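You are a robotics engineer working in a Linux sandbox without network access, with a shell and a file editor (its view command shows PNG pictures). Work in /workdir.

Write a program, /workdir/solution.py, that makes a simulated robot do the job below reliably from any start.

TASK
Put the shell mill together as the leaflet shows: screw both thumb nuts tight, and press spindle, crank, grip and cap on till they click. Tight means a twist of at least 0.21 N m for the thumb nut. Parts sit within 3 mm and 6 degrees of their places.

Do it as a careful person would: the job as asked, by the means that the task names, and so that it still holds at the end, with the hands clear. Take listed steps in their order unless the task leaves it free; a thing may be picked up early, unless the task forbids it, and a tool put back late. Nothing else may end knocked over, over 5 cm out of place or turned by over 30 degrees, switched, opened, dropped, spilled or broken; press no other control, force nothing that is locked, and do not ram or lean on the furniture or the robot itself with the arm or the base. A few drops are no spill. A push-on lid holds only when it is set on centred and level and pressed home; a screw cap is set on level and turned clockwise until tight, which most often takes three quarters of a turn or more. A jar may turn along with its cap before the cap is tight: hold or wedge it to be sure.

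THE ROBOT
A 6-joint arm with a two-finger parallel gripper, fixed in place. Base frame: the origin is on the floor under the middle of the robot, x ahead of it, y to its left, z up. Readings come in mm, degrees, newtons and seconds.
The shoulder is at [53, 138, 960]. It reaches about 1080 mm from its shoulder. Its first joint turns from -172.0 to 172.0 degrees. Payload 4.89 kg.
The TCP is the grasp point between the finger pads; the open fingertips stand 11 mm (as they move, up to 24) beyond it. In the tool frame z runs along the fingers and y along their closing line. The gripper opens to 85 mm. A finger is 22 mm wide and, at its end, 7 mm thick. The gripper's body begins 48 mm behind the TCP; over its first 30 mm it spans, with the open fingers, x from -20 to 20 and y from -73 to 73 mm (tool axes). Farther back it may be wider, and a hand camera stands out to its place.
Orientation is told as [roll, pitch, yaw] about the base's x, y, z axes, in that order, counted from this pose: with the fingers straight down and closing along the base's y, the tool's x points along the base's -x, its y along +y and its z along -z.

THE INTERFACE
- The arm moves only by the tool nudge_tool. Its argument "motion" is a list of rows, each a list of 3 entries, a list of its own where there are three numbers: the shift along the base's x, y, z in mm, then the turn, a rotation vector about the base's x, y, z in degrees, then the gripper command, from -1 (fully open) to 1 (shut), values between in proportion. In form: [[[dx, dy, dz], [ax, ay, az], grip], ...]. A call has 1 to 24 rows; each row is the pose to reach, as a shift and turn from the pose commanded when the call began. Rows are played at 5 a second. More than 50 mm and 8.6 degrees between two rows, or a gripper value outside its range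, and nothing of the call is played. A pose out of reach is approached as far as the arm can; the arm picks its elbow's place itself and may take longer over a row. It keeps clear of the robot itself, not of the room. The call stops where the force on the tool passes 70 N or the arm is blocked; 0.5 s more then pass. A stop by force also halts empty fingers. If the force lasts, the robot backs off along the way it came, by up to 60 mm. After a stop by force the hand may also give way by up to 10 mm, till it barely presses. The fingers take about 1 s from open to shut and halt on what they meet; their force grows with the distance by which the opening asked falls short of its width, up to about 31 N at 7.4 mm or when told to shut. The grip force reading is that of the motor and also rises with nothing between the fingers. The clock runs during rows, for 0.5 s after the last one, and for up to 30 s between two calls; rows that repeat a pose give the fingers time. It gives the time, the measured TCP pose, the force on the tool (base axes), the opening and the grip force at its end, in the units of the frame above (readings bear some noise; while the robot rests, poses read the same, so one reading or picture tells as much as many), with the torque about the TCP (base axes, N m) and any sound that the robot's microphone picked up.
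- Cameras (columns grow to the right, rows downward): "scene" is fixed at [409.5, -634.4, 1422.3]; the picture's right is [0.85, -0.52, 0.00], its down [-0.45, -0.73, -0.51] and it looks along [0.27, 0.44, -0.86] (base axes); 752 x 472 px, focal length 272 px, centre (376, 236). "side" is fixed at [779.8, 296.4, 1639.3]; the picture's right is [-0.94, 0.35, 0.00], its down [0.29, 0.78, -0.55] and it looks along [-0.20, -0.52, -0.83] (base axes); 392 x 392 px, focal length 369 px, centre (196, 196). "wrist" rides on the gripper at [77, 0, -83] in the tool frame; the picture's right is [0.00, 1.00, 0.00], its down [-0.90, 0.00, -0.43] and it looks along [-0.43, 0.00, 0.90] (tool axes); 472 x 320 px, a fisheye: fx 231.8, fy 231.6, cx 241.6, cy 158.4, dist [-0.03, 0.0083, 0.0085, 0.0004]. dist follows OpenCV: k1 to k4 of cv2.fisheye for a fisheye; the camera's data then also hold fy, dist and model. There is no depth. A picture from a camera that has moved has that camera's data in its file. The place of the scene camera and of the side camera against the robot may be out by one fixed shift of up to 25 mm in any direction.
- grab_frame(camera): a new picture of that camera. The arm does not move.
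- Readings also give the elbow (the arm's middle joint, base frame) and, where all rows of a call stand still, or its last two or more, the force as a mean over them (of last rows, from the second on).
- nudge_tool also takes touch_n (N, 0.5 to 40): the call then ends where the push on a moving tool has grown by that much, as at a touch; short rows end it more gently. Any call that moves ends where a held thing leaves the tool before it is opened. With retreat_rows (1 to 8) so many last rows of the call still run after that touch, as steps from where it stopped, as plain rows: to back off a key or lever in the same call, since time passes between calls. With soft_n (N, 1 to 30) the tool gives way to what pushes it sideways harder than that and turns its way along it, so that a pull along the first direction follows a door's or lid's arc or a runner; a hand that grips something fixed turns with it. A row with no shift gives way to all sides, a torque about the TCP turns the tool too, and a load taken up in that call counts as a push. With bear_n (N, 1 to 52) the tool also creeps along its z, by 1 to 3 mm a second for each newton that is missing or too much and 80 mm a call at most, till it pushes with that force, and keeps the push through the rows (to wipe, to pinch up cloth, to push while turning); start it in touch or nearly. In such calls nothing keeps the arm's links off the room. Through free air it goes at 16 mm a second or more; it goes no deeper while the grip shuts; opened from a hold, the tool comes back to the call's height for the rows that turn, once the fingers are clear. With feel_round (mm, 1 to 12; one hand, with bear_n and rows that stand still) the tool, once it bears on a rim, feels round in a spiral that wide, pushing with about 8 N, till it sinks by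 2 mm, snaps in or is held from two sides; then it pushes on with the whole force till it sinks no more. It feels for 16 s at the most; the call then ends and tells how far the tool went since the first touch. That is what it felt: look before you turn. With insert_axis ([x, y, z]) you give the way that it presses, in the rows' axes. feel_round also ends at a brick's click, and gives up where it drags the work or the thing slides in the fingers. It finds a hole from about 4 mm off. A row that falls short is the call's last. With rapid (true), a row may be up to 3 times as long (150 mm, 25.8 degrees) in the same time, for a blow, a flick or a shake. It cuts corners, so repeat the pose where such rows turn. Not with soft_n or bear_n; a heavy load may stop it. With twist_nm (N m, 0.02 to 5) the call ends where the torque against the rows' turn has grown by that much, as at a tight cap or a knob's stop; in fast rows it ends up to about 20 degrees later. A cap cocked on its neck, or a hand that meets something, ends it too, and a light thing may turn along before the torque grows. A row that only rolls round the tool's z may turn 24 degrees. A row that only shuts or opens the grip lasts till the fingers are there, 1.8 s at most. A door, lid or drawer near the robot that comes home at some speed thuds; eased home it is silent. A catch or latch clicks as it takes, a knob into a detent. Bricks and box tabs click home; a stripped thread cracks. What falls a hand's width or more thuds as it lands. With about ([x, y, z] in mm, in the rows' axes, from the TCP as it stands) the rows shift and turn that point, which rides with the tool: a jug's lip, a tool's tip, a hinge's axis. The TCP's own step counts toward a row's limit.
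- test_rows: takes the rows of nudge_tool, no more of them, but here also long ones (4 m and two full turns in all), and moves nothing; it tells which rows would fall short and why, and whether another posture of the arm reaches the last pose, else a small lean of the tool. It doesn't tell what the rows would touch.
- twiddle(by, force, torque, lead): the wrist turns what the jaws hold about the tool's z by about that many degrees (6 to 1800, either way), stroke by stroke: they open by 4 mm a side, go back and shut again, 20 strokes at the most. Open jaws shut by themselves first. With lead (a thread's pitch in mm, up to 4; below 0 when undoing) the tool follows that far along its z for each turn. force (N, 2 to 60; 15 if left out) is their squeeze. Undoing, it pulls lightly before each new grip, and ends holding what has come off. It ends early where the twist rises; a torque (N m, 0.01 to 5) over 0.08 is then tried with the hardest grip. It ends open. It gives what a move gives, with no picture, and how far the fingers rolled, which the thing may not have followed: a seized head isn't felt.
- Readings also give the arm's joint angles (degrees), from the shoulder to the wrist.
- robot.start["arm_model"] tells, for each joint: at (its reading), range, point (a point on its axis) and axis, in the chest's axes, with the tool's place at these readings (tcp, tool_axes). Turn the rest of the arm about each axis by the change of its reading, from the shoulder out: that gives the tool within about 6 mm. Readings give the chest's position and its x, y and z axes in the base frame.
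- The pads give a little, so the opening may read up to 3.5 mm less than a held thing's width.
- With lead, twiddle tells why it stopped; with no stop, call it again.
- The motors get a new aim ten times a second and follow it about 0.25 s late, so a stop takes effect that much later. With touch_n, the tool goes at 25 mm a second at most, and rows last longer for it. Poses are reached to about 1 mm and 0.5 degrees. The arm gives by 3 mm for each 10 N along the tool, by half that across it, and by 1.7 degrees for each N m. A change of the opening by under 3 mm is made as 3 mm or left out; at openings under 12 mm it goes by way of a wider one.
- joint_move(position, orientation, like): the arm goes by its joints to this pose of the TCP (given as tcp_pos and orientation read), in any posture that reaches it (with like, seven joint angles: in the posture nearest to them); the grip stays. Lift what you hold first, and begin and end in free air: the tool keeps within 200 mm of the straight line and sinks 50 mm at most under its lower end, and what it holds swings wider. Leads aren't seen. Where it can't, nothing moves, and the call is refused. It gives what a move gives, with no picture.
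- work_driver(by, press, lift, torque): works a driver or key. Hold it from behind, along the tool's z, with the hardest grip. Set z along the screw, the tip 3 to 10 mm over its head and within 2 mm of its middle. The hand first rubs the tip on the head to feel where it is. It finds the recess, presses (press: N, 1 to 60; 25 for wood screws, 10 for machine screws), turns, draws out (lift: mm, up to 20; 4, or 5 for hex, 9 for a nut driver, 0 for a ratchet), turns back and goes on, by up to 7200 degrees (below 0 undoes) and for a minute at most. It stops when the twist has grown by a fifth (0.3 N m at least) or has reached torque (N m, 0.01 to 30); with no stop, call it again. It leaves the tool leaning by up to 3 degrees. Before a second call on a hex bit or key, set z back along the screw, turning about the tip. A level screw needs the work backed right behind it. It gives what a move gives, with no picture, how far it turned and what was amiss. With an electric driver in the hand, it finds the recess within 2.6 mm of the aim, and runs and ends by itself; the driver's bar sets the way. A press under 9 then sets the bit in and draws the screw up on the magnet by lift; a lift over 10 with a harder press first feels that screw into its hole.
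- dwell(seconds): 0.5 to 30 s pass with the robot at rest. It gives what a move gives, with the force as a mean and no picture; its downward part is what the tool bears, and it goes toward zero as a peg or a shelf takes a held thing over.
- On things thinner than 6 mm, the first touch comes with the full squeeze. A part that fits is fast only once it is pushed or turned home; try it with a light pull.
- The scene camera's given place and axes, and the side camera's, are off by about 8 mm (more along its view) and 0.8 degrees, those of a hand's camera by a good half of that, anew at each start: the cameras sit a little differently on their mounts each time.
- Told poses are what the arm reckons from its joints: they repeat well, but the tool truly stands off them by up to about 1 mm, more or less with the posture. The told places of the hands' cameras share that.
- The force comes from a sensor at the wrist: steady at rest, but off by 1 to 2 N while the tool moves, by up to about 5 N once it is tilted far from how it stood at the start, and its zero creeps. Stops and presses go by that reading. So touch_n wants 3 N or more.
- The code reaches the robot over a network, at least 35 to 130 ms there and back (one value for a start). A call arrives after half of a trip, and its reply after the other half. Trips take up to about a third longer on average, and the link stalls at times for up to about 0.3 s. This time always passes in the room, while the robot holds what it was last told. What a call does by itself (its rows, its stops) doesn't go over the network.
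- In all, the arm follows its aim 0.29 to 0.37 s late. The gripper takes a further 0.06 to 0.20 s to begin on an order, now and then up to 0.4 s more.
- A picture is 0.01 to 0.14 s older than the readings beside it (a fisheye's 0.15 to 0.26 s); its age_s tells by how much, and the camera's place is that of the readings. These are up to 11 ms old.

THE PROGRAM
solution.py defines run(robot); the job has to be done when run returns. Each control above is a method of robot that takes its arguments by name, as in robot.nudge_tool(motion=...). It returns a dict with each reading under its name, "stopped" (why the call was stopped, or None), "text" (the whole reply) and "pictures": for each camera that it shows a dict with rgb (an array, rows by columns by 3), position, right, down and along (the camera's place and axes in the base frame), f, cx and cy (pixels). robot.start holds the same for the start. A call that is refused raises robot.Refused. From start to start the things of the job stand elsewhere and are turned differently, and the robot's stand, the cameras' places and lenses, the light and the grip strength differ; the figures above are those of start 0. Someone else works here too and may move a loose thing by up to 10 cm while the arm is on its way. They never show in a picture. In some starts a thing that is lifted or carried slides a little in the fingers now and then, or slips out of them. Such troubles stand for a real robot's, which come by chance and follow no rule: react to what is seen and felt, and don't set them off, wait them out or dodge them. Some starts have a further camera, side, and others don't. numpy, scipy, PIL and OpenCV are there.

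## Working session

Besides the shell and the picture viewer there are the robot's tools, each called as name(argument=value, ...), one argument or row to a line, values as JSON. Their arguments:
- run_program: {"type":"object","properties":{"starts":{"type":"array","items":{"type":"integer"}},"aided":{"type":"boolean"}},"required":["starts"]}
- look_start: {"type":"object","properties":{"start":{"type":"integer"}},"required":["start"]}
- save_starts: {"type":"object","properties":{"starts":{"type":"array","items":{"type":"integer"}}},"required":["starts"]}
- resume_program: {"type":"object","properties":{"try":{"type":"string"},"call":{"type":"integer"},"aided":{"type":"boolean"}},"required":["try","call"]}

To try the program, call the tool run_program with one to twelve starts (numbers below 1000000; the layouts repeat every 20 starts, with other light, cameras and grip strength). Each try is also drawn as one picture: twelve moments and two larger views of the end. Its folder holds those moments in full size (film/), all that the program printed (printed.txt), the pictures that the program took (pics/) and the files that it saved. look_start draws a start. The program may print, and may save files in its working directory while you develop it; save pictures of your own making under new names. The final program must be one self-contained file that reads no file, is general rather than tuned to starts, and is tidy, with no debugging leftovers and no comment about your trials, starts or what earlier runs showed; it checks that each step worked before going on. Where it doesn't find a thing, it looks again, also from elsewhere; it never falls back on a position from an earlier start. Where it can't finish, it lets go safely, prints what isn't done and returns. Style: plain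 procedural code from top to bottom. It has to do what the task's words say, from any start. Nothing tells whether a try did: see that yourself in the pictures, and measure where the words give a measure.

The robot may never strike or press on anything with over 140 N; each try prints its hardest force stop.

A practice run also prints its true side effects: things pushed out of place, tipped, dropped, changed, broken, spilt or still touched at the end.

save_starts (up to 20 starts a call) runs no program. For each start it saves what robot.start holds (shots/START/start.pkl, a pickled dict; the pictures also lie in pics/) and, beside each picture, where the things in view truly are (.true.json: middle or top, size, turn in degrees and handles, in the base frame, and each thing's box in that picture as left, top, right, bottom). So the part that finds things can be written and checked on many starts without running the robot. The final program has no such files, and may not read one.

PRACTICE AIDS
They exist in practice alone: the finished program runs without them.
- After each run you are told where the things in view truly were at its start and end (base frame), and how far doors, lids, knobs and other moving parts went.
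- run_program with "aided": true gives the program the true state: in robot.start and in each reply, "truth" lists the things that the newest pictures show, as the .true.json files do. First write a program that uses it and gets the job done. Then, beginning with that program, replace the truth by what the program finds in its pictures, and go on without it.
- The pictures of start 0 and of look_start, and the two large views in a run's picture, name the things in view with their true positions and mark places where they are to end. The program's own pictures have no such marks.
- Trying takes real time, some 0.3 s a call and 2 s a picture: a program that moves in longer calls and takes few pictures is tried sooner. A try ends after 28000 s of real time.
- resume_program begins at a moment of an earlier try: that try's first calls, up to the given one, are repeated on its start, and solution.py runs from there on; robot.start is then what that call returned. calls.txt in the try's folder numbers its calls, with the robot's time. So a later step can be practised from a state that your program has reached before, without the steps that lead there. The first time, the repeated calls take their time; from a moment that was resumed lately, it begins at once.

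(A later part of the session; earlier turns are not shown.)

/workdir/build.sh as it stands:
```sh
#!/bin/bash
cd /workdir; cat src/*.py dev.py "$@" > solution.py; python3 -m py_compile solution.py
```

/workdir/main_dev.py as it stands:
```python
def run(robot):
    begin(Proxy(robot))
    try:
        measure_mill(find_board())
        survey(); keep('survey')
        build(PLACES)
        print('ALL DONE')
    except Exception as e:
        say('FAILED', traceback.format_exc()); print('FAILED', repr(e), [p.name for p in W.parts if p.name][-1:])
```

```bash
cd /workdir && cat src/c_fit.py src/d_motion.py
```

```text
# ---------------------------------------------------------------- fitting shapes to pictures

CAMERA = shift(77.0, 0.0, -83.4) @ turn(y=-25.5) @ turn(z=90)  # the hand camera in the tool's frame, as told


def edge_field(image):
    """For each pixel: how plain an edge runs there (0 to 1), as a vector at twice the angle of its normal."""
    x, y = [cv2.Sobel(image, -1, *order, scale=0.125) for order in ((1, 0), (0, 1))]
    field = np.dstack([np.sum(x * x - y * y, 2), np.sum(2 * x * y, 2)])
    strength = np.sqrt(norm(field, axis=2))
    level = 0.75 * cv2.dilate(strength, np.ones((3, 3))) + 0.25 * strength
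    plain = np.clip((strength - 2) / 10, 0, 1) * (strength / (level + 1e-6)) ** 2
    return (unit(field) * plain[..., None]).astype(np.float32)


def make_view(picture):
    told = np.eye(4)
    told[:3] = np.stack([picture[key] for key in ('right', 'down', 'along', 'position')], 1)
    told[:3, :3] = Rotation.from_matrix(told[:3, :3]).as_matrix()
    image = picture['rgb'].astype(np.float32)
    return SimpleNamespace(image=image, edges=edge_field(image), told=told, pose=told @ W.mount, lens=picture,
                           tool=told @ inv(CAMERA), screens=[])


def project(view, points):
    """Where points of the base frame lie in the picture."""
    local = (points - view.pose[:3, 3]) @ view.pose[:3, :3]
    lens = view.lens
    if lens.get('model') != 'fisheye':
        return local[..., :2] / np.maximum(local[..., 2:], 1e-3) * lens['f'] + [lens['cx'], lens['cy']]
    radius = np.hypot(local[..., 0], local[..., 1]) + 1e-9
    angle = np.arctan2(radius, local[..., 2])
    bent = angle * np.polyval([*lens['dist'][::-1], 1.0], angle ** 2)
    return local[..., :2] * (bent / radius)[..., None] * [lens['f'], lens['fy']] + [lens['cx'], lens['cy']]


def in_picture(view, pixels):
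    rows, columns = view.image.shape[:2]
    inside = np.all((pixels > 3) & (pixels < [columns - 4, rows - 4]), -1)
    if view.lens.get('model') == 'fisheye':
        inside &= norm(pixels - [view.lens['cx'], view.lens['cy']], axis=-1) < 235
    return inside


def facing(shape, eye):
    return np.sum(shape.normals * (eye - shape.corners[shape.faces[:, 0]]), 1) > 0


def hidden(shape, points, eye):
    """Which points the shape hides from the eye, all in the shape's frame."""
    front = facing(shape, eye)
    corners, normals, rays = shape.corners[shape.faces[front]] - eye, shape.normals[front], points - eye
    walls = np.cross(corners, np.roll(corners, -1, 1))
    within = np.ones((len(points), len(corners)), bool)
    for side in range(4):
        within &= rays @ walls[:, side].T <= 1e-6
    share = np.sum(normals * corners[:, 0], 1) / np.minimum(rays @ normals.T, -1e-9)
    return np.any(within & (share < 1 - 1.2 / norm(rays, axis=1)[:, None]), 1)


def screened(view, points, screens=()):
    """Which points of the base frame the hand or other known things hide in this view."""
    out = np.zeros(len(points), bool)
    for shape, pose in [*view.screens, *screens]:
        back = inv(pose)
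        out |= hidden(shape, apply(back, points), apply(back, view.pose[:3, 3]))
    return out


def outline(shape, pose, view, screens=(), spacing=2.5):
    """Points on the edges that the view should show, their directions, and which lie on the silhouette."""
    eye = apply(inv(pose), view.pose[:3, 3])
    front = facing(shape, eye)
    a, b = front[shape.edges[:, 2]], front[shape.edges[:, 3]]
    shown = (a != b) | (a & shape.sharp)
    starts, ends = shape.corners[shape.edges[shown, 0]], shape.corners[shape.edges[shown, 1]]
    lengths = norm(unit(ends - eye) - unit(starts - eye), axis=1) * view.lens['f'] + 1e-9
    total = np.cumsum(lengths)
    marks = np.arange(spacing / 2, total[-1], max(spacing, total[-1] / 700))
    i = np.searchsorted(total, marks)
    points = ends[i] - (ends - starts)[i] * ((total[i] - marks) / lengths[i])[:, None]
    seen = ~hidden(shape, points, eye)
    points = apply(pose, points)
    seen &= in_picture(view, project(view, points))
    seen[seen] = ~screened(view, points[seen], screens)
    return points[seen], unit(ends - starts)[i][seen] @ pose[:3, :3].T, (a != b)[shown][i][seen]


def across_edges(view, points, directions):
    """For points on edges: their pixels, how those move with the points, and the way across each edge (x, y)."""
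    pixels, *moved = project(view, points + 0.1 * np.eye(4, 3, -1)[:, None])
    slopes = (np.stack(moved, 2) - pixels[..., None]) / 0.1
    return pixels, slopes, (unit(np.einsum('nij,nj->ni', slopes, directions))[:, ::-1] * [1, -1]).T


def find_edges(view, points, directions, reach):
    """Searches across each model edge.  Gives the miss in pixels, its weight and its slope by the point's place."""
    pixels, slopes, (x, y) = across_edges(view, points, directions)
    across, along = np.stack([x, y], 1), np.stack([-y, x], 1)
    steps = np.arange(-np.ceil(reach) - 1, np.ceil(reach) + 1.1, 0.5)
    grid = pixels[:, None] + steps[:, None] * across[:, None]
    colours = sum(cv2.remap(view.image, (grid + k * along[:, None]).astype(np.float32), None, cv2.INTER_CUBIC)
                  for k in (-1, 0, 1)) / 3
    colours = np.maximum(colours, 1.0)
    colours = colours ** 2 / (colours.mean((1, 2), keepdims=True) + 0.6 * colours.max((1, 2), keepdims=True))  # as light
    contrast = norm(colours[:, 2:] - colours[:, :-2], axis=2)
    left, middle, right, steps = contrast[:, :-2], contrast[:, 1:-1], contrast[:, 2:], steps[2:-2]
    merit = (middle >= left) * (middle >= right) * np.minimum(middle, 60) * np.exp(-0.5 * (steps / (0.6 * reach)) ** 2)
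    best = np.arange(len(points)), merit.argmax(1)
    miss = steps[best[1]] + 0.25 * (left - right)[best] / np.minimum((left - 2 * middle + right)[best], -1e-6)
    weight = (merit[best] > 0) * np.clip((middle[best] - 4) / 16, 0, 1)
    return np.where(weight > 0, miss, 0), weight, np.einsum('ni,nij->nj', across, slopes)


def fit(shape, pose, views, spread=(10, 10, 10, 20, 20, 20), axes=np.eye(4), reaches=(5, 4, 3, 2, 1.5), screens=(),
        guess=None):
    """Moves a pose till the shape's edges lie on those in the views.  Gives it, and the share of edges found.

    spread says how far (mm, degrees) it may well lie from the guess, along and round the given axes.
    """
    guess = pose if guess is None else guess
    frame = np.kron(np.eye(2), axes[:3, :3].T) / np.array(spread, float)[:, None]
    share = 0.0
    for reach in reaches:
        middle, rows, misses, weights = apply(pose, shape.middle), [], [], []
        for view in views:
            points, directions, _ = outline(shape, pose, view, screens)
            if len(points) > 3:
                miss, weight, slope = find_edges(view, points, directions, reach)
                rows.append(np.hstack([slope, np.radians(np.cross(points - middle, slope))]))
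                misses.append(miss)
                weights.append(weight)
        if not rows:
            return pose, 0.0
        rows, misses, weights = np.vstack(rows), np.concatenate(misses), np.concatenate(weights)
        off = np.r_[middle - apply(guess, shape.middle), rotvec(pose @ inv(guess))]
        step = np.zeros(6)
        for _ in range(5):
            trusted = rows.T * weights / (1 + ((misses - rows @ step) / (reach / 3)) ** 2)
            step = np.linalg.solve(trusted @ rows + frame.T @ frame, trusted @ misses - frame.T @ frame @ off)
        pose = shift(*step[:3]) @ about(middle, turn(*step[3:])) @ pose
        share = np.mean(np.sqrt(weights) * np.exp(-0.5 * ((misses - rows @ step) / 0.7) ** 2))
    return pose, share


def calibrate(views, reaches):
    """Fits the mill's place and the hand camera's true seat on its mount to several views at once."""
    for reach in reaches:
        rows, misses, weights = [], [], []
        for view in views:
            view.pose = view.told @ W.mount
            points, directions, _ = outline(MILL, W.mill, view)
            above = apply(inv(W.mill), points)[:, 2] > 12
            miss, weight, slope = find_edges(view, points[above], directions[above], reach)
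            axes, rays = view.pose[:3, :3], points[above] - view.pose[:3, 3]
            swing = np.cross(points[above] - W.mill[:3, 3], slope)[:, 2:]
            rows.append(np.hstack([slope, np.radians(swing), -slope @ axes, -np.radians(np.cross(rays, slope)) @ axes]))
            misses.append(miss)
            weights.append(weight)
        rows, misses, weights = np.vstack(rows), np.concatenate(misses), np.concatenate(weights)
        stiffness = np.diag(1 / np.array([50, 50, 50, 20, 2, 2, 2, 0.2, 0.2, 0.2]) ** 2)
        off = np.r_[np.zeros(4), W.mount[:3, 3], rotvec(W.mount)]
        step = np.zeros(10)
        for _ in range(6):
            trusted = rows.T * weights / (1 + ((misses - rows @ step) / (reach / 3)) ** 2)
            step = np.linalg.solve(trusted @ rows + stiffness, trusted @ misses - stiffness @ off)
        W.mill = shift(*step[:3]) @ W.mill @ turn(z=step[3])
        W.mount = W.mount @ shift(*step[4:7]) @ turn(*step[7:])
    for view in views:
        view.pose = view.told @ W.mount
    return np.mean(np.sqrt(weights) * np.exp(-0.5 * ((misses - rows @ step) / 0.7) ** 2))


# ---------------------------------------------------------------- the arm

JOINTS = [0, 1, 3, 4, 5, 6]  # the readings that belong to real joints


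def arm_links(angles):
    """For rows of joint angles: the tool's pose, and a point on each joint's axis with that axis."""
    model = W.arm
    pose, points, axes = np.tile(W.chest, (len(angles), 1, 1)), [], []
    for column, joint in enumerate(JOINTS):
        point, axis = np.array(model['point'][joint]), unit(np.array(model['axis'][joint]))
        points.append(pose[:, :3, :3] @ point + pose[:, :3, 3])
        axes.append(pose[:, :3, :3] @ axis)
        step = np.tile(np.eye(4), (len(angles), 1, 1))
        step[:, :3, :3] = Rotation.from_rotvec(np.outer(angles[:, column] - model['at'][joint], axis), True).as_matrix()
        step[:, :3, 3] = point - step[:, :3, :3] @ point
        pose = pose @ step
    tool = shift(*model['tcp'])
    tool[:3, :3] = Rotation.from_matrix(np.array(model['tool_axes']).T).as_matrix()
    return pose @ tool, np.stack(points, 1), np.stack(axes, 1)


def arm_angles(poses, slack=0):
    """The elbow-up joint angles for these poses of the tool, and which of them the arm takes with ease."""
    poses = np.array(poses)
    wrists = poses[:, :3, 3] - 240 * poses[:, :3, 2]
    base = np.degrees(np.arctan2(wrists[:, 1], wrists[:, 0]) - np.arcsin(133 / np.maximum(norm(wrists[:, :2], axis=1), 140)))
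    angles = np.tile([0.0, 15, 95, 110, 90, 0], (len(poses), 1))
    angles[:, 0] = base
    left = np.swapaxes(arm_links(angles)[0][:, :3, :3], 1, 2) @ poses[:, :3, :3]
    angles[:, 5] = np.degrees(np.arctan2(left[:, 1, 0] - left[:, 0, 1], left[:, 0, 0] + left[:, 1, 1]))
    for _ in range(12):
        tools, points, axes = arm_links(angles)
        swing = np.radians(rotvec(poses[:, :3, :3] @ np.swapaxes(tools[:, :3, :3], 1, 2)))
        miss = np.hstack([(poses - tools)[:, :3, 3] / 300, swing])
        moves = np.concatenate([np.cross(axes, tools[:, None, :3, 3] - points) / 300, axes], 2)
        step = np.linalg.solve(moves @ np.swapaxes(moves, 1, 2) + 1e-3 * np.eye(6), moves @ miss[..., None])[..., 0]
        angles += np.degrees(step / np.maximum(1, np.abs(step).max(1, keepdims=True) / 0.5))
    angles[:, 5] = (angles[:, 5] + 180) % 360 - 180
    within = np.all((angles + slack > [-102, -80, 22, -40, 25, -160]) & (angles - slack < [160, 100, 150, 240, 155, 160]), 1)
    return angles, within & (norm(miss, axis=1) < 0.01)


def note(reply):
    """Keeps a reply's readings."""
    W.reply = reply
    W.read = shift(*reply['tcp_pos'])
    W.read[:3, :3] = Rotation.from_euler('xyz', reply['orientation'], degrees=True).as_matrix() @ DOWN[:3, :3]
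    W.tool = shift(*W.bias) @ W.read
    W.width, W.angles = reply['width'], np.array(reply['joint angles'])[JOINTS]
    W.force = np.array(reply.get('mean force', reply['contact_force']))
    W.clicks += any(line.startswith('heard') and 'snap' in line for line in reply['text'].splitlines())
    return reply


def play(poses, opening=None, rest=0, **options):
    """Leads the tool through the poses.  Gives why it stopped short, or None."""
    W.opening = W.opening if opening is None else opening
    grip = float(np.clip(1 - W.opening / 42.5, -1, 1))
    poses = list(poses) + [poses[-1]] * rest
    while poses:
        count = len(poses) if len(poses) <= 24 else min(24, len(poses) - rest - 1)
        batch, poses = poses[:count], poses[count:]
        rows = [[(pose[:3, 3] - W.aim[:3, 3]).tolist(), rotvec(pose @ inv(W.aim)).tolist(), grip] for pose in batch]
        reply = note(W.robot.nudge_tool(motion=rows, **options))
        stopped = reply['stopped'] or ('out of reach' if 'out of reach' in reply['text'] else None)
        W.aim = batch[-1]
        astray = norm((W.aim - W.tool)[:3, 3]) > 1.2 or norm(rotvec(W.aim @ inv(W.tool))) > 0.6
        if stopped or 'bear_n' in options or (astray and rest and not poses and norm(W.force) < 6):
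            W.aim = W.tool
        if stopped:
            return stopped
    return None


def move(pose, step=15.0, opening=None, rest=0, **options):
    return play(line(W.aim, pose, step), opening, rest, **options)


def set_opening(width):
    play([W.aim], width, rest=2)


def snap():
    """A view from the hand camera.  Its pose also tells the small fixed error of the tool's readings."""
    view = make_view(W.robot.grab_frame(camera='wrist')['pictures']['wrist'])
    view.hand = [*gripper(W.width, 1.0), block((-22, 22), (-75, 75), (-70, -44))]
    view.screens = [(mesh(*view.hand), view.tool)]
    change = (view.tool[:3, 3] - W.tool[:3, 3]) * (0.3 if W.bias.any() else 1.0)
    W.bias, W.tool, W.aim = W.bias + change, shift(*change) @ W.tool, shift(*change) @ W.aim
    return view


# ---------------------------------------------------------------- keeping clear

CELL, CORNER, CELLS = 2.0, np.array([-640.0, -340.0]), (640, 400)  # a map of heights in the board's frame
BOARD = (-340, 340, -190, 90)  # the white board's edges in the board's frame
BOARD_THICK, TABLE_FRONT = 10.0, -232.0
BOARD_SHAPE = mesh(block(BOARD[:2], BOARD[2:], (-BOARD_THICK, 0)))


def cells(points):
    """The map's cells under points of the board's frame."""
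    index = ((points[..., :2] - CORNER) / CELL).astype(int)
    return np.clip(index[..., 0], 0, CELLS[0] - 1), np.clip(index[..., 1], 0, CELLS[1] - 1)


def ground(points):
    """The height of the board or the table under points of the board's frame."""
    x, y = points[..., 0], points[..., 1]
    return np.where((x > BOARD[0]) & (x < BOARD[1]) & (y > BOARD[2]) & (y < BOARD[3]), 0.0, -BOARD_THICK)


def height_map(without=None):
    """The heights of all that is known to stand on the table, a little widened."""
    heights = np.maximum(W.fixed, W.clutter)
    for part in W.parts:
        if part is not without and part is not W.held:
            points = apply(inv(W.site) @ part.pose, SKINS[part.kind])
            np.maximum.at(heights, cells(points), points[:, 2] + 2)
    return cv2.dilate(heights, np.ones((3, 3), np.uint8))


def room(poses, points, heights):
    """For each pose of the tool, how far these points of it stay above the map."""
    local = inv(W.site) @ np.array(poses)
    points = points @ np.swapaxes(local[:, :3, :3], 1, 2) + local[:, None, :3, 3]
    return (points[..., 2] - heights[cells(points)]).min(1)


def arm_room(angles, heights):
    """For each posture, how far the wrist and the forearm stay above the map."""
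    tools, points, axes = arm_links(angles)
    wrist = tools[:, :3, 3] - 142 * tools[:, :3, 2]
    joints = [wrist, points[:, 5], points[:, 4], points[:, 3], (points[:, 3] * 3 + points[:, 2]) / 4]
    centres = np.stack(joints + [(a + b) / 2 for a, b in zip(joints, joints[1:])], 1)
    ball = 68 * unit(np.array([p for p in product((-2, -1, 0, 1, 2), (-2, -1, 0, 1, 2), (-2, -1, 0)) if any(p)], float))
    points = apply(inv(W.site), (centres[:, 1:, None] + ball).reshape(len(angles), -1, 3))
    wide = cv2.dilate(heights, np.ones((15, 15), np.uint8))
    return (points[..., 2] - wide[cells(points)]).min(1)


def carried_points(width):
    points = hand_points(width)
    return points if W.held is None else np.vstack([points, apply(W.in_hand, SKINS[W.held.kind][::3])])


def roof(heights):
    """The taut line over evenly spaced heights."""
    corners = [0]
    while corners[-1] < len(heights) - 1:
        rest = heights[corners[-1] + 1:] - heights[corners[-1]]
        corners.append(corners[-1] + 1 + np.argmax(rest / np.arange(1, len(rest) + 1)))
    return np.interp(np.arange(len(heights)), corners, heights[corners])


def way_to(goal, opening):
    """A path to a pose, no higher than is needed to clear what stands in the way, and within the arm's reach."""
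    angles, heights = arm_angles([goal])[0][0], height_map()
    wide = cv2.dilate(heights, np.ones((9, 9), np.uint8))
    points = carried_points(max(W.width, opening))
    start, end = W.aim[:3, 3], goal[:3, 3]
    shares = np.linspace(0, 1, int(max(norm(end - start) / 12, norm(angles - W.angles) / 3)) + 3)
    path = arm_links(W.angles + np.outer(shares, angles - W.angles))[0]
    path[0], path[-1] = W.aim, goal
    outward = unit((start + end) * [1, 1, 0])
    for bend in (0, 60, -60, 130, -130, 220):
        path[:, :3, 3] = start + np.outer(shares, end - start) - bend * np.outer(np.sin(np.pi * shares), outward)
        for _ in range(2):
            lack = np.maximum(12 - room(path, points, wide), 6 - arm_room(arm_angles(path)[0], heights))
            path[:, 2, 3] = roof(path[:, 2, 3] + maximum_filter1d(np.maximum(lack, 0), 3))
        if arm_angles(path, slack=8)[1].all():
            return [W.aim, *path, goal]
    raise Trouble('there is no free way for the hand')


def travel(goal, opening=None, rest=2):
    """Goes to a pose through free air."""
    opening = W.opening if opening is None else opening
    stopped = play(paced(way_to(goal, opening)), opening, rest)
    if stopped or (rest and norm((W.tool - goal)[:3, 3]) > 5):
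        raise Trouble(stopped or 'the arm did not get there')


def paced(poses):
    """Rows along a path that start and end gently and slow down at its corners."""
    fine = [poses[0]]
    for pose in poses[1:]:
        fine += line(fine[-1], pose, 3.0, 0.8)
    fine = np.array(fine)
    ways = np.diff(fine[:, :3, 3], axis=0)
    costs = np.maximum(norm(ways, axis=1) / 40, norm(rotvec(fine[1:] @ inv(fine[:-1])), axis=1) / 7.4)
    slow = np.r_[1, norm(np.diff(unit(ways), axis=0), axis=1) > 0.7].astype(float)
    slow[-1] = 1
    done = np.cumsum(costs)
    nearest = np.abs(done[:, None] - done[slow > 0]).min(1)
    clock = np.cumsum(costs / np.clip(np.sqrt(nearest + 0.05), 0.3, 1))
    ticks = np.linspace(0, clock[-1], int(np.ceil(clock[-1])) + 2)[1:]
    return list(fine[1:][np.minimum(np.searchsorted(clock, ticks), len(clock) - 1)])[:-1] + [poses[-1]]


def camera_pose(target, yaw, pitch, distance):
    """The tool's pose at which its camera looks at a point from this far, pitch degrees under the level."""
    pose = hand(heading(W.site[:3, 0]) + yaw, pitch - 64.5)
    camera = pose @ CAMERA @ W.mount
    return shift(*(target - distance * camera[:3, 2] - camera[:3, 3])) @ pose


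def look(pose, opening=None):
    travel(pose, opening, rest=3)
    return snap()


def viewpoint(target, distance, pitch, taken=(), without=None):
    """The handiest pose from which the camera sees a point at about this pitch, well apart from the views taken."""
    choices = np.array(list(product(range(0, 360, 30), (45, 55, 65, 78, 90), (1, 1.3))), float)
    poses = np.array([camera_pose(target, yaw, slope, distance * far) for yaw, slope, far in choices])
    eyes = (poses @ CAMERA)[:, :3, 3]
    angles, easy = arm_angles(poses)
    heights = height_map()
    wide = cv2.dilate(heights, np.ones((9, 9), np.uint8))
    easy &= (room(poses, carried_points(W.width), wide) > 12) & (arm_room(angles, heights) > 8)
    rays = apply(inv(W.site), target + (eyes - target)[:, None] * np.linspace(0.12, 1, 40)[:, None])
    blocked = np.any(rays[..., 2] < cv2.dilate(height_map(without), np.ones((7, 7), np.uint8))[cells(rays)], 1)
    costs = np.abs(angles - W.angles).max(1) / 12 + np.abs(choices[:, 1] - pitch) / 4 + 20 * choices[:, 2] + 30 * blocked
    costs += np.clip(50 - angles[:, 2], 0, None) / 4 + np.clip(np.abs(angles[:, 5]) - 110, 0, None) / 10
    for view in taken:
        costs += 25 * (unit(eyes - target) @ unit(view.pose[:3, 3] - target) > np.cos(np.radians(32)))
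    if not easy.any():
        raise Trouble('there is no place to look from')
    return poses[np.argmin(np.where(easy, costs, np.inf))]
```

```bash
cd /workdir && cat src/e_table.py src/e_tparts.py src/e_uparts.py
```

```text
# ---------------------------------------------------------------- finding the board

WHITE, BLUE, WARM = 1, 2, 3


def tints(view):
    """Sorts a picture's pixels into white, blue and warm ones."""
    red, green, blue = np.moveaxis(cv2.GaussianBlur(view.image, (0, 0), 0.8) + 5, 2, 0)
    warmth = (red - blue) / (red + blue)
    white = (green > 100) & (warmth > 0) & (warmth < 0.28) & (np.abs(red - green) < 0.12 * (red + green))
    return np.select([white, (warmth <= 0) & (blue > 55), (warmth > 0.28) & (red > 1.2 * green)], [WHITE, BLUE, WARM])


def sample(view, layer, points):
    """What a layer of the picture holds at points of the base frame; 0 outside of it."""
    pixels = project(view, points)
    inside = in_picture(view, pixels) & ((points - view.pose[:3, 3]) @ view.pose[:3, 2] > 0)
    index = np.where(inside[..., None], pixels + 0.5, 0).astype(int)
    return layer[index[..., 1], index[..., 0]] * inside


def stand(places):
    """Upright poses from rows of x, y, z and heading."""
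    poses = np.tile(np.eye(4), (len(places), 1, 1))
    poses[:, :3, :3] = Rotation.from_euler('z', places[:, 3:], degrees=True).as_matrix()
    poses[:, :3, 3] = places[:, :3]
    return poses


def search(views, marks, frame, low, high, batches=3):
    """The upright pose, between bounds in a frame, at which most marks (x, y, z, tint) show their tint; and that share."""
    random, layers, marks = np.random.default_rng(0), [tints(view) for view in views], np.array(marks, float)
    best, spread = np.zeros((0, 4)), np.subtract(high, low) / (1000 * batches) ** 0.25
    for number in range(-batches, 9):
        if number < 0:
            places = np.vstack([best, random.uniform(low, high, (1000, 4))])
        else:
            places = np.vstack([best, np.repeat(best, 25, 0) + random.normal(size=(1000, 4)) * spread * 0.65 ** number])
        poses = frame @ stand(places)
        points = marks[:, :3] @ np.swapaxes(poses[:, :3, :3], 1, 2) + poses[:, None, :3, 3]
        shares = np.array([(sample(view, layer, points) == marks[:, 3]).mean(1) for view, layer in zip(views, layers)])
        order = np.argsort(-shares.sum(0))[:40]
        best = places[order]
    return poses[order[0]], shares[:, order[0]].max()


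def rim(xs, ys, step):
    """Points round a rectangle."""
    across, along = np.arange(xs[0], xs[1], step), np.arange(ys[0], ys[1], step)
    return [(x, y) for x in across for y in ys] + [(x, y) for x in xs for y in along]


def board_marks(gaps):
    marks = [(x, y, 74, WARM) for x, y in rim((-50, 50), (-48, 48), 20)]
    for gap in gaps:
        for sign, z, tint in ((-1, 0, WHITE), (1, -BOARD_THICK, BLUE)):
            edges = np.array(BOARD) + sign * gap * np.array([-1, 1, -1, 1])
            marks += [(x, y, z, tint) for x, y in rim(edges[:2], edges[2:], 80)]
    return marks


def leaflet_marks():
    """Its white margin, and the blue table round its foot."""
    half, deep, high = LEAFLET.size / [2, 2, 1]
    slope = [(x, -deep * (1 - z / high), z, WHITE) for x, z in rim((6 - half, half - 6), (6, high - 6), 30)]
    foot = [(x, -deep - gap, 0, BLUE) for x in np.linspace(-half, half, 12) for gap in (6, 14)]
    return slope + foot + [(x, y - deep, 0, BLUE) for x in (-half - 12, half + 12) for y in (0, 20, 40, 60)]


# ---------------------------------------------------------------- finding the parts

# A hue is the logarithms of red over green and of green over blue, with the board as white.
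TABLE_HUE = np.array([-0.23, -0.2])


def floor_plan():
    """The middle of each cell of the map, on the board or the table."""
    plan = np.stack(np.meshgrid(*[CORNER[i] + CELL * (np.arange(CELLS[i]) + 0.5) for i in (0, 1)], indexing='ij'), -1)
    return np.dstack([plan, ground(plan)])


def light(view):
    """A picture's brightness and hue, as logarithms."""
    logs = np.log(cv2.GaussianBlur(view.image, (0, 0), 0.5) + 6) - W.white
    return np.dstack([logs.mean(2), logs[..., :2] - logs[..., 1:]]).astype(np.float32)


def hand_mask(view):
    """Where the hand is in the picture."""
    mask = np.zeros(view.image.shape[:2], np.uint8)
    for solid in view.hand:
        cv2.fillConvexPoly(mask, cv2.convexHull(project(view, apply(view.tool, skin(mesh(solid), 12))).astype(np.int32)), 1)
    return cv2.dilate(mask, np.ones((13, 13), np.uint8))


def seen_from_above(views):
    """For each cell: how surely all views show something other than bare ground there (0 to 1), its hue, and
    whether it was seen at all."""
    plan = floor_plan()
    points, on_board = apply(W.site, plan), plan[..., 2] == 0
    bare = np.where(on_board[..., None], 0, TABLE_HUE)
    filled, hues, total = np.ones(CELLS, np.float32), np.zeros((*CELLS, 2)), np.full(CELLS, 1e-9)
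    for view in views:
        pixels, steep = project(view, points), unit(view.pose[:3, 3] - points)[..., 2]
        flat = cv2.remap(np.dstack([light(view), hand_mask(view)]), pixels.astype(np.float32), None, cv2.INTER_LINEAR)
        valid = in_picture(view, pixels) & (flat[..., 3] == 0) & (steep > 0.62)
        off_hue = norm(flat[..., 1:3] - bare, axis=2)
        plain, level = valid & (off_hue < 0.17), np.zeros(CELLS)
        for size in (61, 31, 21):
            for side in (on_board, ~on_board):
                weight = (plain & side).astype(np.float32)
                level[side] = (cv2.blur(flat[..., 0] * weight, (size, size)) / (cv2.blur(weight, (size, size)) + 1e-4))[side]
            plain = valid & (off_hue < 0.17) & (flat[..., 0] > level - 0.25)
        patches = cv2.morphologyEx(np.hypot(off_hue, 0.7 * (flat[..., 0] - level)), cv2.MORPH_OPEN, np.ones((4, 4)))
        spots = np.abs(flat[..., 0] - [median_filter(flat[..., 0], size) for size in ((25, 1), (1, 25))]).min(0)
        shown = np.maximum(patches / 0.3 - 0.4, cv2.GaussianBlur(np.minimum(spots, 0.3), (0, 0), 1.0) / 0.15 - 0.15)
        filled[valid] = np.clip(shown, 0, filled)[valid]
        weight = valid * steep ** 12
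        hues, total = hues + flat[..., 1:3] * weight[..., None], total + weight
    return filled, hues / total[..., None], total > 1e-3


# How each kind looks from above: its hue (None for steel), length and width.  The easiest to tell come first.
LOOKS = {'drawer': ((0.41, 0.32), 102, 100), 'hopper': ((1.1, 0.14), 78, 78), 'bar': (None, 132, 23),
         'crank': (None, 115, 16), 'nut': ((0.24, 0.9), 27, 27), 'holder': ((0.26, 0.38), 38, 38), 'spindle': (None, 142, 11),
         'grip': ((0.46, 0.53), 31, 31), 'spacer': ((-0.34, -0.59), 21, 21), 'cap': ((0.93, 0.02), 20, 20),
         'ring': (None, 49, 49), 'cone': (None, 30, 30), 'spring': (None, 16, 16)}


def candidates(kind, filled, hues, free):
    """The likeliest spots (x, y, heading, score) for a kind of part in a map from above."""
    hue, length, width = LOOKS[kind]
    hue, palest = (np.array(hue), 0.5) if hue else (TABLE_HUE, -0.3)
    off_hue = norm(hues - np.clip(hues @ hue / (hue @ hue), palest, 1.3)[..., None] * hue, axis=2)
    alike = (filled * np.exp(-0.5 * (off_hue / 0.16) ** 2)).astype(np.float32)
    if length <= 50:
        _, patches, sizes, _ = cv2.connectedComponentsWithStats((alike > 0.4).astype(np.uint8))
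        alike[(patches > 0) & (sizes[patches, cv2.CC_STAT_AREA] * CELL ** 2 > 4 * length * width + 1000)] *= 0.4
    x, y = CELL * (np.mgrid[:91, :91] - 45)
    headings, scores = [0] if length == width else range(0, 180, 5), []
    for angle in np.radians(headings):
        along, across = x * np.cos(angle) + y * np.sin(angle), y * np.cos(angle) - x * np.sin(angle)
        gap = np.hypot(x, y) - width / 2 if length == width else np.maximum(abs(along) - length / 2, abs(across) - width / 2)
        inner, outer = gap < 0, (gap > 2) & (gap < 8)
        scores.append(cv2.filter2D(alike, -1, inner / inner.sum() - outer / outer.sum()))
    best, found = np.max(scores, 0) * free, []
    for _ in range(4):
        i, j = np.unravel_index(best.argmax(), CELLS)
        if best[i, j] > max(0.05, 0.3 * found[0][3] if found else 0):
            found.append((*(CORNER + CELL * (np.array([i, j]) + 0.5)), headings[np.argmax([s[i, j] for s in scores])], best[i, j]))
        cv2.circle(best, (int(j), int(i)), int(max(0.7 * length, 20) / CELL), 0, -1)
    return found


def ground_gap(kind, pose):
    points = apply(inv(W.site) @ pose, SKINS[kind])
    return (points[:, 2] - ground(points)).min()


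def lies(kind, middle, yaw):
    """The ways in which a part may lie on the ground with its middle over a point of the board's frame."""
    if kind == 'holder':
        turns = [turn(z=angle) for angle in range(0, 90, 15)]
    elif kind == 'drawer':
        turns = [turn(z=yaw + side + angle) for side in range(0, 360, 90) for angle in (-15, -10, -5, 0, 5, 10, 15)]
    elif kind in ('bar', 'crank', 'spindle'):
        rolls = {'bar': (0, 40, 90), 'crank': (0, 90, -90, 120, -120, 170), 'spindle': (0,)}[kind]
        turns = [turn(z=yaw + end + angle) @ turn(x=roll) @ turn(y=90 * (kind == 'spindle'))
                 for end in (0, 180) for angle in (-7, -3.5, 0, 3.5, 7) for roll in rolls]
    else:
        slopes = {'hopper': (0, 60, 180), 'grip': (0, 55, 80, 180), 'spring': (0, 45, 90), 'spacer': (0, 45, 90),
                  'cap': (0, 45, 90, 180)}.get(kind, (0, 30, 55, 90, 180))
        turns = [turn(z=angle) @ turn(y=slope) for slope in slopes for angle in range(0, 360, 24 if slope % 180 else 360)]
        turns += [shift(x, y) for x, y in product(max(11, LOOKS[kind][1] / 3.5) * np.array([-1, 0, 1]), repeat=2) if x or y]
    poses = [W.site @ shift(*middle[:2]) @ way @ shift(*-SKINS[kind].mean(0)) for way in turns]
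    return [shift(z=-ground_gap(kind, pose)) @ pose for pose in poses]


def merit(kind, pose, views, screens):
    """How well a part lying so explains the views: the edges found, less those missing, in pixels per view."""
    total = 0.0
    for view in views:
        points, directions, outer = outline(SHAPES[kind], pose, view, screens, 1.5)
        if len(points) > 3:
            miss, weight, _ = find_edges(view, points, directions, 1.5)
            found = np.sqrt(weight) * np.exp(-0.5 * (miss / 0.6) ** 2)
            total += np.sum(np.where(outer, found - 0.35, 0.6 * (found - 0.3))) * 1.5
    return total / len(views) * (1 if total < 0 else 1 / (1 + (ground_gap(kind, pose) / 6) ** 2))


def slide(kind, pose, views, screens):
    """Shifts a pose to where its outline lies best on edges of the views; gives how well, and the new pose."""
    middle = apply(pose, SHAPES[kind].middle)
    pixel = np.mean([norm(view.pose[:3, 3] - middle) / view.lens['f'] for view in views])
    offsets = pixel * np.array(list(product(np.arange(-12, 13, 1.5), np.arange(-12, 13, 1.5), (-5, -2.5, 0, 2.5))))
    scores = -0.5 * (offsets[:, 2] / pixel) ** 2 / 6
    for view in views:
        points, directions, outer = outline(SHAPES[kind], pose, view, screens, 2.0)
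        every = len(points) // 60 + 1
        if len(points) > 3:
            pixels, slopes, (x, y) = across_edges(view, points[::every], directions[::every])
            grid = pixels[:, None] + offsets @ np.swapaxes(slopes, 1, 2)
            tensors = cv2.remap(view.edges, grid.astype(np.float32), None, cv2.INTER_LINEAR)
            found = np.maximum(np.einsum('nmk,nk->nm', tensors, np.stack([x * x - y * y, 2 * x * y], 1)), 0)
            scores = scores + 2 * every * np.where(outer[::every], 1, 0.6) @ (found - 0.25) / len(views)
    return scores.max(), shift(*offsets[scores.argmax()]) @ pose


def locate(kind, starts, views, screens=()):
    """The best fit of a part from several first guesses: its merit, its pose and the share of its edges found."""
    fits = [slide(kind, pose, views, screens) for pose in starts]
    for count, reaches in ((8, (4, 3, 2.5)), (3, (3, 2.5, 2, 1.5, 1.5))):
        starts = [one[1] for one in sorted(fits, key=lambda one: -one[0])[:count]]
        fits = [fit(SHAPES[kind], pose, views, (6, 6, 3, 20, 20, 20), reaches=reaches, screens=screens) for pose in starts]
        fits = [(merit(kind, pose, views, screens), pose, share) for pose, share in fits]
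    return max(fits, key=lambda one: one[0])


def settle(kind, pose, views):
    """Sets a part that lies nearly level on even ground exactly so, the right way up if both ways are alike."""
    shape = SHAPES[kind]
    middle = apply(pose, shape.middle)
    if kind in ('spring', 'spacer', 'bar') and pose[2, 2] < 0:
        pose = pose @ about(shape.middle, turn(x=180))
    foot = ground(apply(inv(W.site) @ pose, SKINS[kind][SKINS[kind][:, 2] < 1]))
    even = np.ptp(foot) == 0 or ground(apply(inv(W.site) @ pose, SKINS[kind].mean(0))) == 0
    if tilt(pose) < (7 if even else 2) and kind != 'spindle':
        pose = shift(*middle) @ turn(z=heading(pose[:3, 0])) @ shift(*-shape.middle)
        pose = shift(z=-ground_gap(kind, pose)) @ pose
        pose = fit(shape, pose, views, (5, 5, 0.15, 0.01, 0.01, 10), reaches=(3, 2, 1.5))[0]
    return pose


def shadow(part, views):
    """The cells of the map that a known part covers, or hides from the steepest of the views."""
    points, covered = apply(inv(W.site) @ part.pose, SKINS[part.kind]), np.zeros(CELLS, np.uint8)
    eye = apply(inv(W.site), nearest_views(views, apply(part.pose, SHAPES[part.kind].middle), 1)[0].pose[:3, 3])
    cast = eye + (points - eye) * ((eye[2] - ground(points)) / np.maximum(eye[2] - points[:, 2], 30))[:, None]
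    cv2.fillConvexPoly(covered, cv2.convexHull(np.stack(cells(np.vstack([points, cast[points[:, 2] < 110]]))[::-1], 1).astype(np.int32)), 1)
    return cv2.dilate(covered, np.ones((5, 5), np.uint8)) > 0


def nearest_views(views, point, count):
    def slant(view):
        unseen = not in_picture(view, project(view, point)) or screened(view, point[None])[0]
        return unseen - unit(view.pose[:3, 3] - point)[2]
    return sorted(views, key=slant)[:count]


def new_part(kind, pose, name=None):
    """Adds a part to the known ones.  It has a name once it is where it belongs."""
    W.parts.append(SimpleNamespace(kind=kind, pose=pose, name=name, seat=None))
    return W.parts[-1]


def find_part(kind, views, filled, hues, free):
    """The likeliest pose of a part of this kind on the table, or None."""
    best, best_pose = 0.0, None
    for x, y, yaw, score in candidates(kind, filled, hues, free):
        spot = np.array([x, y, ground(np.array([x, y]))])
        near = nearest_views(views, apply(W.site, spot), 3)
        eye = apply(inv(W.site), near[0].pose[:3, 3])
        spot[1] += (eye[1] - y) * SHAPES[kind].size[2] / 3 / eye[2]
        value, pose, share = locate(kind, lies(kind, spot, yaw), near)
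        misled = sum(other == kind and norm(point - apply(pose, SHAPES[kind].middle)) < 20 for other, point in W.misses)
        value *= np.sqrt(score) * 0.5 ** misled
        if value > best:
            best, best_pose = value, pose
    say('found', kind, best_pose is not None and desc(best_pose), round(best))
    return best_pose


def spindle_in_holder(views):
    """The spindle's pose if it stands in its holder, or None."""
    for holder in [part for part in W.parts if part.kind == 'holder']:
        near = nearest_views(views, holder.pose[:3, 3], 3)
        pose, share = fit(SHAPES['spindle'], holder.pose, near, (2, 2, 0.01, 1, 1, 0.01), screens=screens_for('spindle'))
        if share > 0.4:
            return pose
    return None


def screens_for(kind):
    return [(SHAPES[part.kind], part.pose) for part in W.parts if kind == 'spindle' and part.kind == 'holder']


def find_parts(kinds, views):
    """Finds parts of these kinds in views from above, and maps whatever else is on the table."""
    filled, hues, seen = seen_from_above(views)
    table = (W.fixed <= 0) & (floor_plan()[..., 1] > TABLE_FRONT)
    free = cv2.erode((table & seen).astype(np.uint8), np.ones((9, 9))) > 0
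    for part in W.parts:
        filled[shadow(part, views)] = 0
    for kind in sorted(kinds, key=list(LOOKS).index):
        pose = spindle_in_holder(views) if kind == 'spindle' else None
        pose = find_part(kind, views, filled, hues, free) if pose is None else pose
        if pose is not None:
            pose = settle(kind, pose, nearest_views(views, pose[:3, 3], 3))
            filled[shadow(new_part(kind, pose, 'holder' if kind == 'holder' else None), views)] = 0
    other = cv2.morphologyEx(((filled > 0.5) & table).astype(np.uint8), cv2.MORPH_OPEN, np.ones((17, 17)))
    other = cv2.dilate(other, np.ones((31, 31))) & (filled > 0.5) & table
    W.clutter = np.where(cv2.dilate(other, np.ones((5, 5))), 70, -BOARD_THICK).astype(np.float32)
```

```bash
cd /workdir && cat src/f_grasp.py; cat lg.sh mont.py; ./build.sh main_dev.py && echo built
```

```text
# ---------------------------------------------------------------- taking hold

# Round parts: the band that the pads take (width, from, to), and the lowest that a fingertip may reach.
BANDS = {'spindle': (10, 100, 140, 108), 'spring': (16, 0, 12, 1.5), 'cone': (17, 20, 28, 18), 'ring': (48, 0, 22, 9),
         'nut': (27.4, 4.5, 14.3, 1.5), 'spacer': (20, 0, 23, 3), 'cap': (19.6, 0, 14, 3), 'grip': (29.6, 25, 33, 8)}
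# How the hand may lean against a part as that goes into the mill, the best first.
ANY_LEAN = (0, 20, -20, 35, -35, 48, -48)
LEANS = {'spindle': (0, 45, -45), 'spring': (33, 45, -33, -45), 'cone': (33, 45, -33, -45), 'ring': (33, 45, -33),
         'nut': ANY_LEAN, 'spacer': ANY_LEAN, 'cap': ANY_LEAN, 'grip': ANY_LEAN}


def hold(point, yaw, lean, width, depth, aside=0.0, cost=0.0):
    """A way to hold a part: the point lies between the pads, depth behind their tips and aside of their middle."""
    pose = shift(*point) @ hand(yaw, lean) @ shift(-aside, 0, depth - fingertip(width))
    return SimpleNamespace(pose=pose, width=width, lean=lean, cost=cost, point=np.array(point, float), yaw=yaw)


def round_holds(kind, leans, lowest):
    width, low, high, _ = BANDS[kind]
    band, holds = np.c_[np.zeros((40, 2)), np.linspace(low, high, 40)], []
    for (rank, lean), aside, depth in product(enumerate(leans), (-6, -3, 0, 3, 6), np.arange(-6, 14, 1.5)):
        one = hold((0, 0, (low + high) / 2), 0, lean, width, depth, aside)
        tip = fingertip(width)
        on_pad = apply(inv(one.pose), band)
        touching = np.mean((np.abs(on_pad[:, 0]) < 10.5) & (on_pad[:, 2] < tip) & (on_pad[:, 2] > tip - 37)) * (high - low)
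        clear = abs(lean) > 55 or apply(one.pose, [(-11, 0, tip), (11, 0, tip)])[:, 2].min() >= lowest
        if touching >= 5.5 and clear and (lean or not aside):
            cost = 1.5 * rank + 12 * (1 - touching / (high - low)) + 0.15 * abs(aside) + 0.2 * abs(min(depth, 7) - 7)
            holds += [hold(one.point, yaw, lean, width, depth, aside, cost) for yaw in range(0, 360, 15)]
    return holds


def fitting_holds(kind):
    """The holds with which a part can go into the mill."""
    if kind == 'drawer':
        return [hold((x, -40, 50), yaw, 0, 8, depth, cost=cost) for yaw in (0, 180)
                for x, depth, cost in ((0, 12, 0), (22, 20, 3), (-22, 20, 3))]
    if kind == 'hopper':
        return [hold(apply(turn(z=yaw), (0, side * 41, 46)), yaw, lean, 4, 5, cost=cost) for yaw in range(0, 360, 15)
                for side in (-1, 1) for lean, cost in ((28, 0), (-28, 3))]
    if kind == 'bar':
        return [hold((x, 0, 10), yaw, 0, 22, depth, cost=8 - depth + 2 * ((x > 0) == (yaw > 0)))
                for x in (-30, 30) for yaw in (0, 180) for depth in (7.5, 6)]
    if kind == 'crank':
        return [hold((x, 0, 9), yaw, 0, 14, depth, cost=8 - depth + (x - 28) / 8 + 2 * (yaw > 0))
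                for x in (28, 45, 62) for yaw in (0, 180) for depth in (7.5, 6)]
    return round_holds(kind, LEANS[kind], BANDS[kind][3])


def moving_holds(part):
    """The holds with which a part can be moved or turned towards upright."""
    if part.kind in ('drawer', 'hopper'):
        return fitting_holds(part.kind)
    if part.kind in BANDS:
        leans = [0] + [side * lean for lean in (20, 35, 48, 65, 80, 95, 115, 135) for side in (1, -1)]
        return round_holds(part.kind, leans, 1.5)
    places, wide, thick = ((0, -25, 25), 22, 10) if part.kind == 'bar' else ((46, 32, 60), 14, 9)
    across = unit(np.cross(UP, part.pose[:3, 0]))
    width, holds = wide * abs(across @ part.pose[:3, 1]) + thick * abs(across @ part.pose[:3, 2]), []
    for (rank, x), end, depth in product(enumerate(places), (0, 180), (7, 5.5, 4, 2.5)):
        point = np.array([x, 0, thick / 2])
        grasp = hold(apply(part.pose, point), heading(part.pose[:3, 0]) + end, 0, width, depth, cost=2 * rank + 7 - depth)
        grasp.pose, grasp.point = inv(part.pose) @ grasp.pose, point
        holds.append(grasp)
    return holds


def hand_fits(poses, widths, heights, least):
    """At which poses the fingers stay at least so far above the map, and the hand and the arm are clear and in reach."""
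    pads = np.vstack([skin(mesh(*gripper(width)[::3]), 3.5) for width in widths])
    whole = hand_points(max(widths))
    fits = room(poses, pads, heights) > least
    if fits.any():
        fits[fits] = room(poses[fits], whole[whole[:, 2] < 2], heights) > 4
    if fits.any():
        angles, easy = arm_angles(poses[fits])
        fits[fits] = easy & (arm_room(angles, heights) > 8)
    return fits


def awkwardness(poses):
    """How far from its handiest posture the arm is at these poses and on the way to them."""
    angles, (farthest, within) = arm_angles(poses)[0], arm_angles(shift(z=40) @ poses @ shift(z=-45))
    return np.abs(angles[:, 5]) / 60 + np.abs(angles[:, 4] - 90) / 40 + np.clip(55 - farthest[:, 2], 0, None) / 6 + 1e3 * ~within


def seat_for(name, grasp, heights):
    """The part's place in the mill's frame, turned (where it is round) so that the hand has room; or None."""
    kind = kind_of(name)
    if kind in ('drawer', 'crank', 'bar'):
        turns = [0, 180] if kind == 'bar' else [0]
    else:
        yaws = {'left nut': (0, 180, 90, 270), 'right nut': (180, 0, 90, 270), 'hopper': (0, 180),
                'spring': (90, 270), 'cone': (90, 270), 'ring': (90, 270)}.get(name, (90, 120, 60, 270))
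        turns = [yaw - grasp.yaw for yaw in yaws]
    seats = np.array([PLACES[name] @ turn(z=angle) for angle in turns])
    if kind == 'drawer':
        fits = arm_angles(W.mill @ seats @ grasp.pose)[1]
    else:
        entry, stop, _ = ENTRIES[kind]
        fits = hand_fits(W.mill @ shift(z=max(stop, 0)) @ seats @ grasp.pose, [grasp.width, grasp.width + 10], heights, -1.5)
        fits &= arm_angles(W.mill @ shift(z=entry + 30) @ seats @ grasp.pose)[1]
    return seats[np.argmax(fits)] if fits.any() else None


def rank_holds(part, holds):
    """The holds that can be taken where the part lies, the best first, each with the opening to come in with."""
    heights = height_map(without=part)
    wide = cv2.dilate(heights, np.ones((7, 7), np.uint8))
    poses = part.pose @ np.array([grasp.pose for grasp in holds])
    costs = np.array([grasp.cost for grasp in holds], float)
    width, found = holds[0].width, []
    for spare, extra in ((16, 0), (8, 6)):
        opening = min(width + spare, 85)
        pads = np.vstack([skin(mesh(*gripper(w)[::3]), 3.5) for w in (width, opening)])
        good = np.flatnonzero(poses[:, 2, 2] < -0.5)
        if len(good):
            good = good[(room(poses[good], pads, heights) > 0.9) & (room(poses[good] @ shift(z=-12), pads, heights) > 2)]
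        good = good[np.argsort(costs[good])][:600]
        if len(good):
            good = good[hand_fits(poses[good], (width, opening), heights, 0.9)]
        if len(good):
            tight = np.clip(-room(poses[good], pads, wide), 0, 12) / 2
            tight += np.clip(20 - room(poses[good], hand_points(opening), wide), 0, 30) / 6
            total = costs[good] + extra + tight + awkwardness(poses[good])
            found += [(cost, holds[i], opening) for cost, i in zip(total, good) if cost < 1e3]
    return [(grasp, opening) for _, grasp, opening in sorted(found, key=lambda item: item[0])]


#!/bin/bash
# lg.sh run from to
awk -v a=$2 -v b=$3 '$1 ~ /^[0-9]+$/ {n=$1} n>=a && n<=b' /workdir/runs/$(printf %03d $1)_*/log.txt | grep -v grab_frame | sed 's/nudge_tool //; s/{} //; s/the force on the tool changed by as much as was asked/TOUCH/; s/; the commanded pose now lies on the row.s line, as far along as the tool got//; s/  */ /g' | cut -c1-${4:-260}
import cv2,numpy as np,sys
def mont(files,cols,crop=None,k=2,out='/workdir/v/a.png',rot=False,gamma=1.0):
    t=[]
    for f in files:
        im=cv2.imread(f) if isinstance(f,str) else f
        if crop: im=im[crop[1]:crop[3],crop[0]:crop[2]]
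        im=cv2.resize(im,None,fx=k,fy=k,interpolation=cv2.INTER_CUBIC)
        if gamma!=1: im=(255*(im/255.)**gamma).astype(np.uint8)
        if rot: im=im[::-1,::-1].copy()
        if isinstance(f,str): cv2.putText(im,f.split('/')[-1][:-4],(3,14),0,.5,(0,255,255),1)
        t.append(im)
    while len(t)%cols: t.append(t[0]*0)
    cv2.imwrite(out,np.vstack([np.hstack(t[i:i+cols]) for i in range(0,len(t),cols)]))
built
```

run_program(
  starts=[12,7],
  aided=true,
)

```text
start 12: the program ran to its end; ended at 176 s after 75 calls; force stops 0; side effects: none; picture: runs/020_start12/film.png
truly, at the start (base frame, mm): mill drawer middle [646.0, -21.0, 775.0], turned -37.0 degrees; coil spring middle [749.0, -168.0, 756.0], turned 151.0 degrees; cone burr middle [819.0, -113.0, 754.0], turned 76.0 degrees; ring burr middle [681.0, -139.0, 761.0], turned 4.0 degrees; red hopper middle [453.0, -502.0, 773.0], turned -153.0 degrees; bridge bar middle [329.0, -651.0, 755.0], turned 176.0 degrees; blue spacer middle [390.0, -581.0, 762.0], turned -127.0 degrees; mill spindle middle [643.0, -290.0, 821.0], turned -135.0 degrees; thumb nut middle [251.0, -374.0, 757.0], turned 150.0 degrees; thumb nut middle [248.0, -540.0, 757.0], turned -102.0 degrees; crank arm middle [307.0, -379.0, 765.0], turned -135.0 degrees; crank grip middle [333.0, -530.0, 764.0], turned -67.0 degrees; spindle cap middle [802.0, -246.0, 749.0], turned 163.0 degrees; straining cloth middle [261.0, -828.0, 760.0], its own corners [[277.0, -764.0, 741.0], [195.0, -824.0, 741.0], [221.0, -900.0, 741.0], [370.0, -802.0, 741.0]], 29% lying open; mill box middle [516.0, -361.0, 839.0], turned -135.0 degrees; white board middle [481.0, -325.0, 759.0], turned -135.0 degrees
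truly, at the end (base frame, mm): mill drawer middle [500.0, -343.0, 785.0], turned -135.0 degrees; coil spring middle [749.0, -168.0, 756.0], turned 151.0 degrees; cone burr middle [819.0, -113.0, 754.0], turned 76.0 degrees; ring burr middle [681.0, -139.0, 761.0], turned 4.0 degrees; red hopper middle [453.0, -502.0, 773.0], turned -153.0 degrees; bridge bar middle [329.0, -651.0, 755.0], turned 176.0 degrees; blue spacer middle [390.0, -581.0, 762.0], turned -127.0 degrees; mill spindle middle [516.0, -361.0, 886.0], turned -135.0 degrees; thumb nut middle [251.0, -374.0, 757.0], turned 150.0 degrees; thumb nut middle [248.0, -540.0, 757.0], turned -102.0 degrees; crank arm middle [307.0, -379.0, 765.0], turned -135.0 degrees; crank grip middle [333.0, -530.0, 764.0], turned -67.0 degrees; spindle cap middle [802.0, -246.0, 749.0], turned 163.0 degrees; mill box middle [516.0, -361.0, 839.0], turned -135.0 degrees; white board middle [481.0, -325.0, 759.0], turned -135.0 degrees; shell mill leaflet middle [770.0, -523.0, 873.0], turned -127.0 degrees
FAILED Trouble('the arm did not get there') ['spindle']

start 7: the program ran to its end; ended at 174 s after 77 calls; force stops 0; side effects: none; picture: runs/020_start7/film.png
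truly, at the start (base frame, mm): mill drawer middle [671.0, -39.0, 775.0], turned -20.0 degrees; coil spring middle [794.0, -207.0, 756.0], turned -147.0 degrees; cone burr middle [756.0, -173.0, 764.0], turned -56.0 degrees; ring burr middle [513.0, -131.0, 761.0], turned 132.0 degrees; red hopper middle [424.0, -488.0, 773.0], turned -135.0 degrees; bridge bar middle [321.0, -659.0, 751.0], turned -40.0 degrees; blue spacer middle [242.0, -479.0, 762.0], turned -115.0 degrees; mill spindle middle [643.0, -290.0, 821.0], turned -135.0 degrees; thumb nut middle [368.0, -574.0, 757.0], turned -5.0 degrees; thumb nut middle [344.0, -519.0, 757.0], turned 117.0 degrees; crank arm middle [310.0, -405.0, 761.0], turned 30.0 degrees; crank grip middle [146.0, -455.0, 760.0], turned 99.0 degrees; spindle cap middle [727.0, -205.0, 758.0], turned 40.0 degrees; mill box middle [516.0, -361.0, 839.0], turned -135.0 degrees; straining cloth middle [260.0, -828.0, 760.0], its own corners [[277.0, -764.0, 741.0], [195.0, -824.0, 741.0], [221.0, -900.0, 741.0], [370.0, -802.0, 741.0]], 29% lying open
truly, at the end (base frame, mm): mill drawer middle [499.0, -344.0, 785.0], turned -135.0 degrees; coil spring middle [794.0, -207.0, 756.0], turned -147.0 degrees; cone burr middle [756.0, -173.0, 764.0], turned -56.0 degrees; ring burr middle [513.0, -131.0, 761.0], turned 132.0 degrees; red hopper middle [424.0, -488.0, 773.0], turned -135.0 degrees; bridge bar middle [321.0, -659.0, 751.0], turned -40.0 degrees; blue spacer middle [242.0, -479.0, 762.0], turned -115.0 degrees; mill spindle middle [516.0, -361.0, 886.0], turned -135.0 degrees; thumb nut middle [368.0, -574.0, 757.0], turned -5.0 degrees; thumb nut middle [344.0, -519.0, 757.0], turned 117.0 degrees; crank arm middle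 [310.0, -405.0, 761.0], turned 30.0 degrees; crank grip middle [146.0, -455.0, 760.0], turned 100.0 degrees; spindle cap middle [727.0, -205.0, 758.0], turned 40.0 degrees; mill box middle [516.0, -361.0, 839.0], turned -135.0 degrees; white board middle [481.0, -325.0, 759.0], turned -135.0 degrees; shell mill leaflet middle [776.0, -471.0, 873.0], turned -130.0 degrees
FAILED Trouble('the arm did not get there') ['spindle']
```

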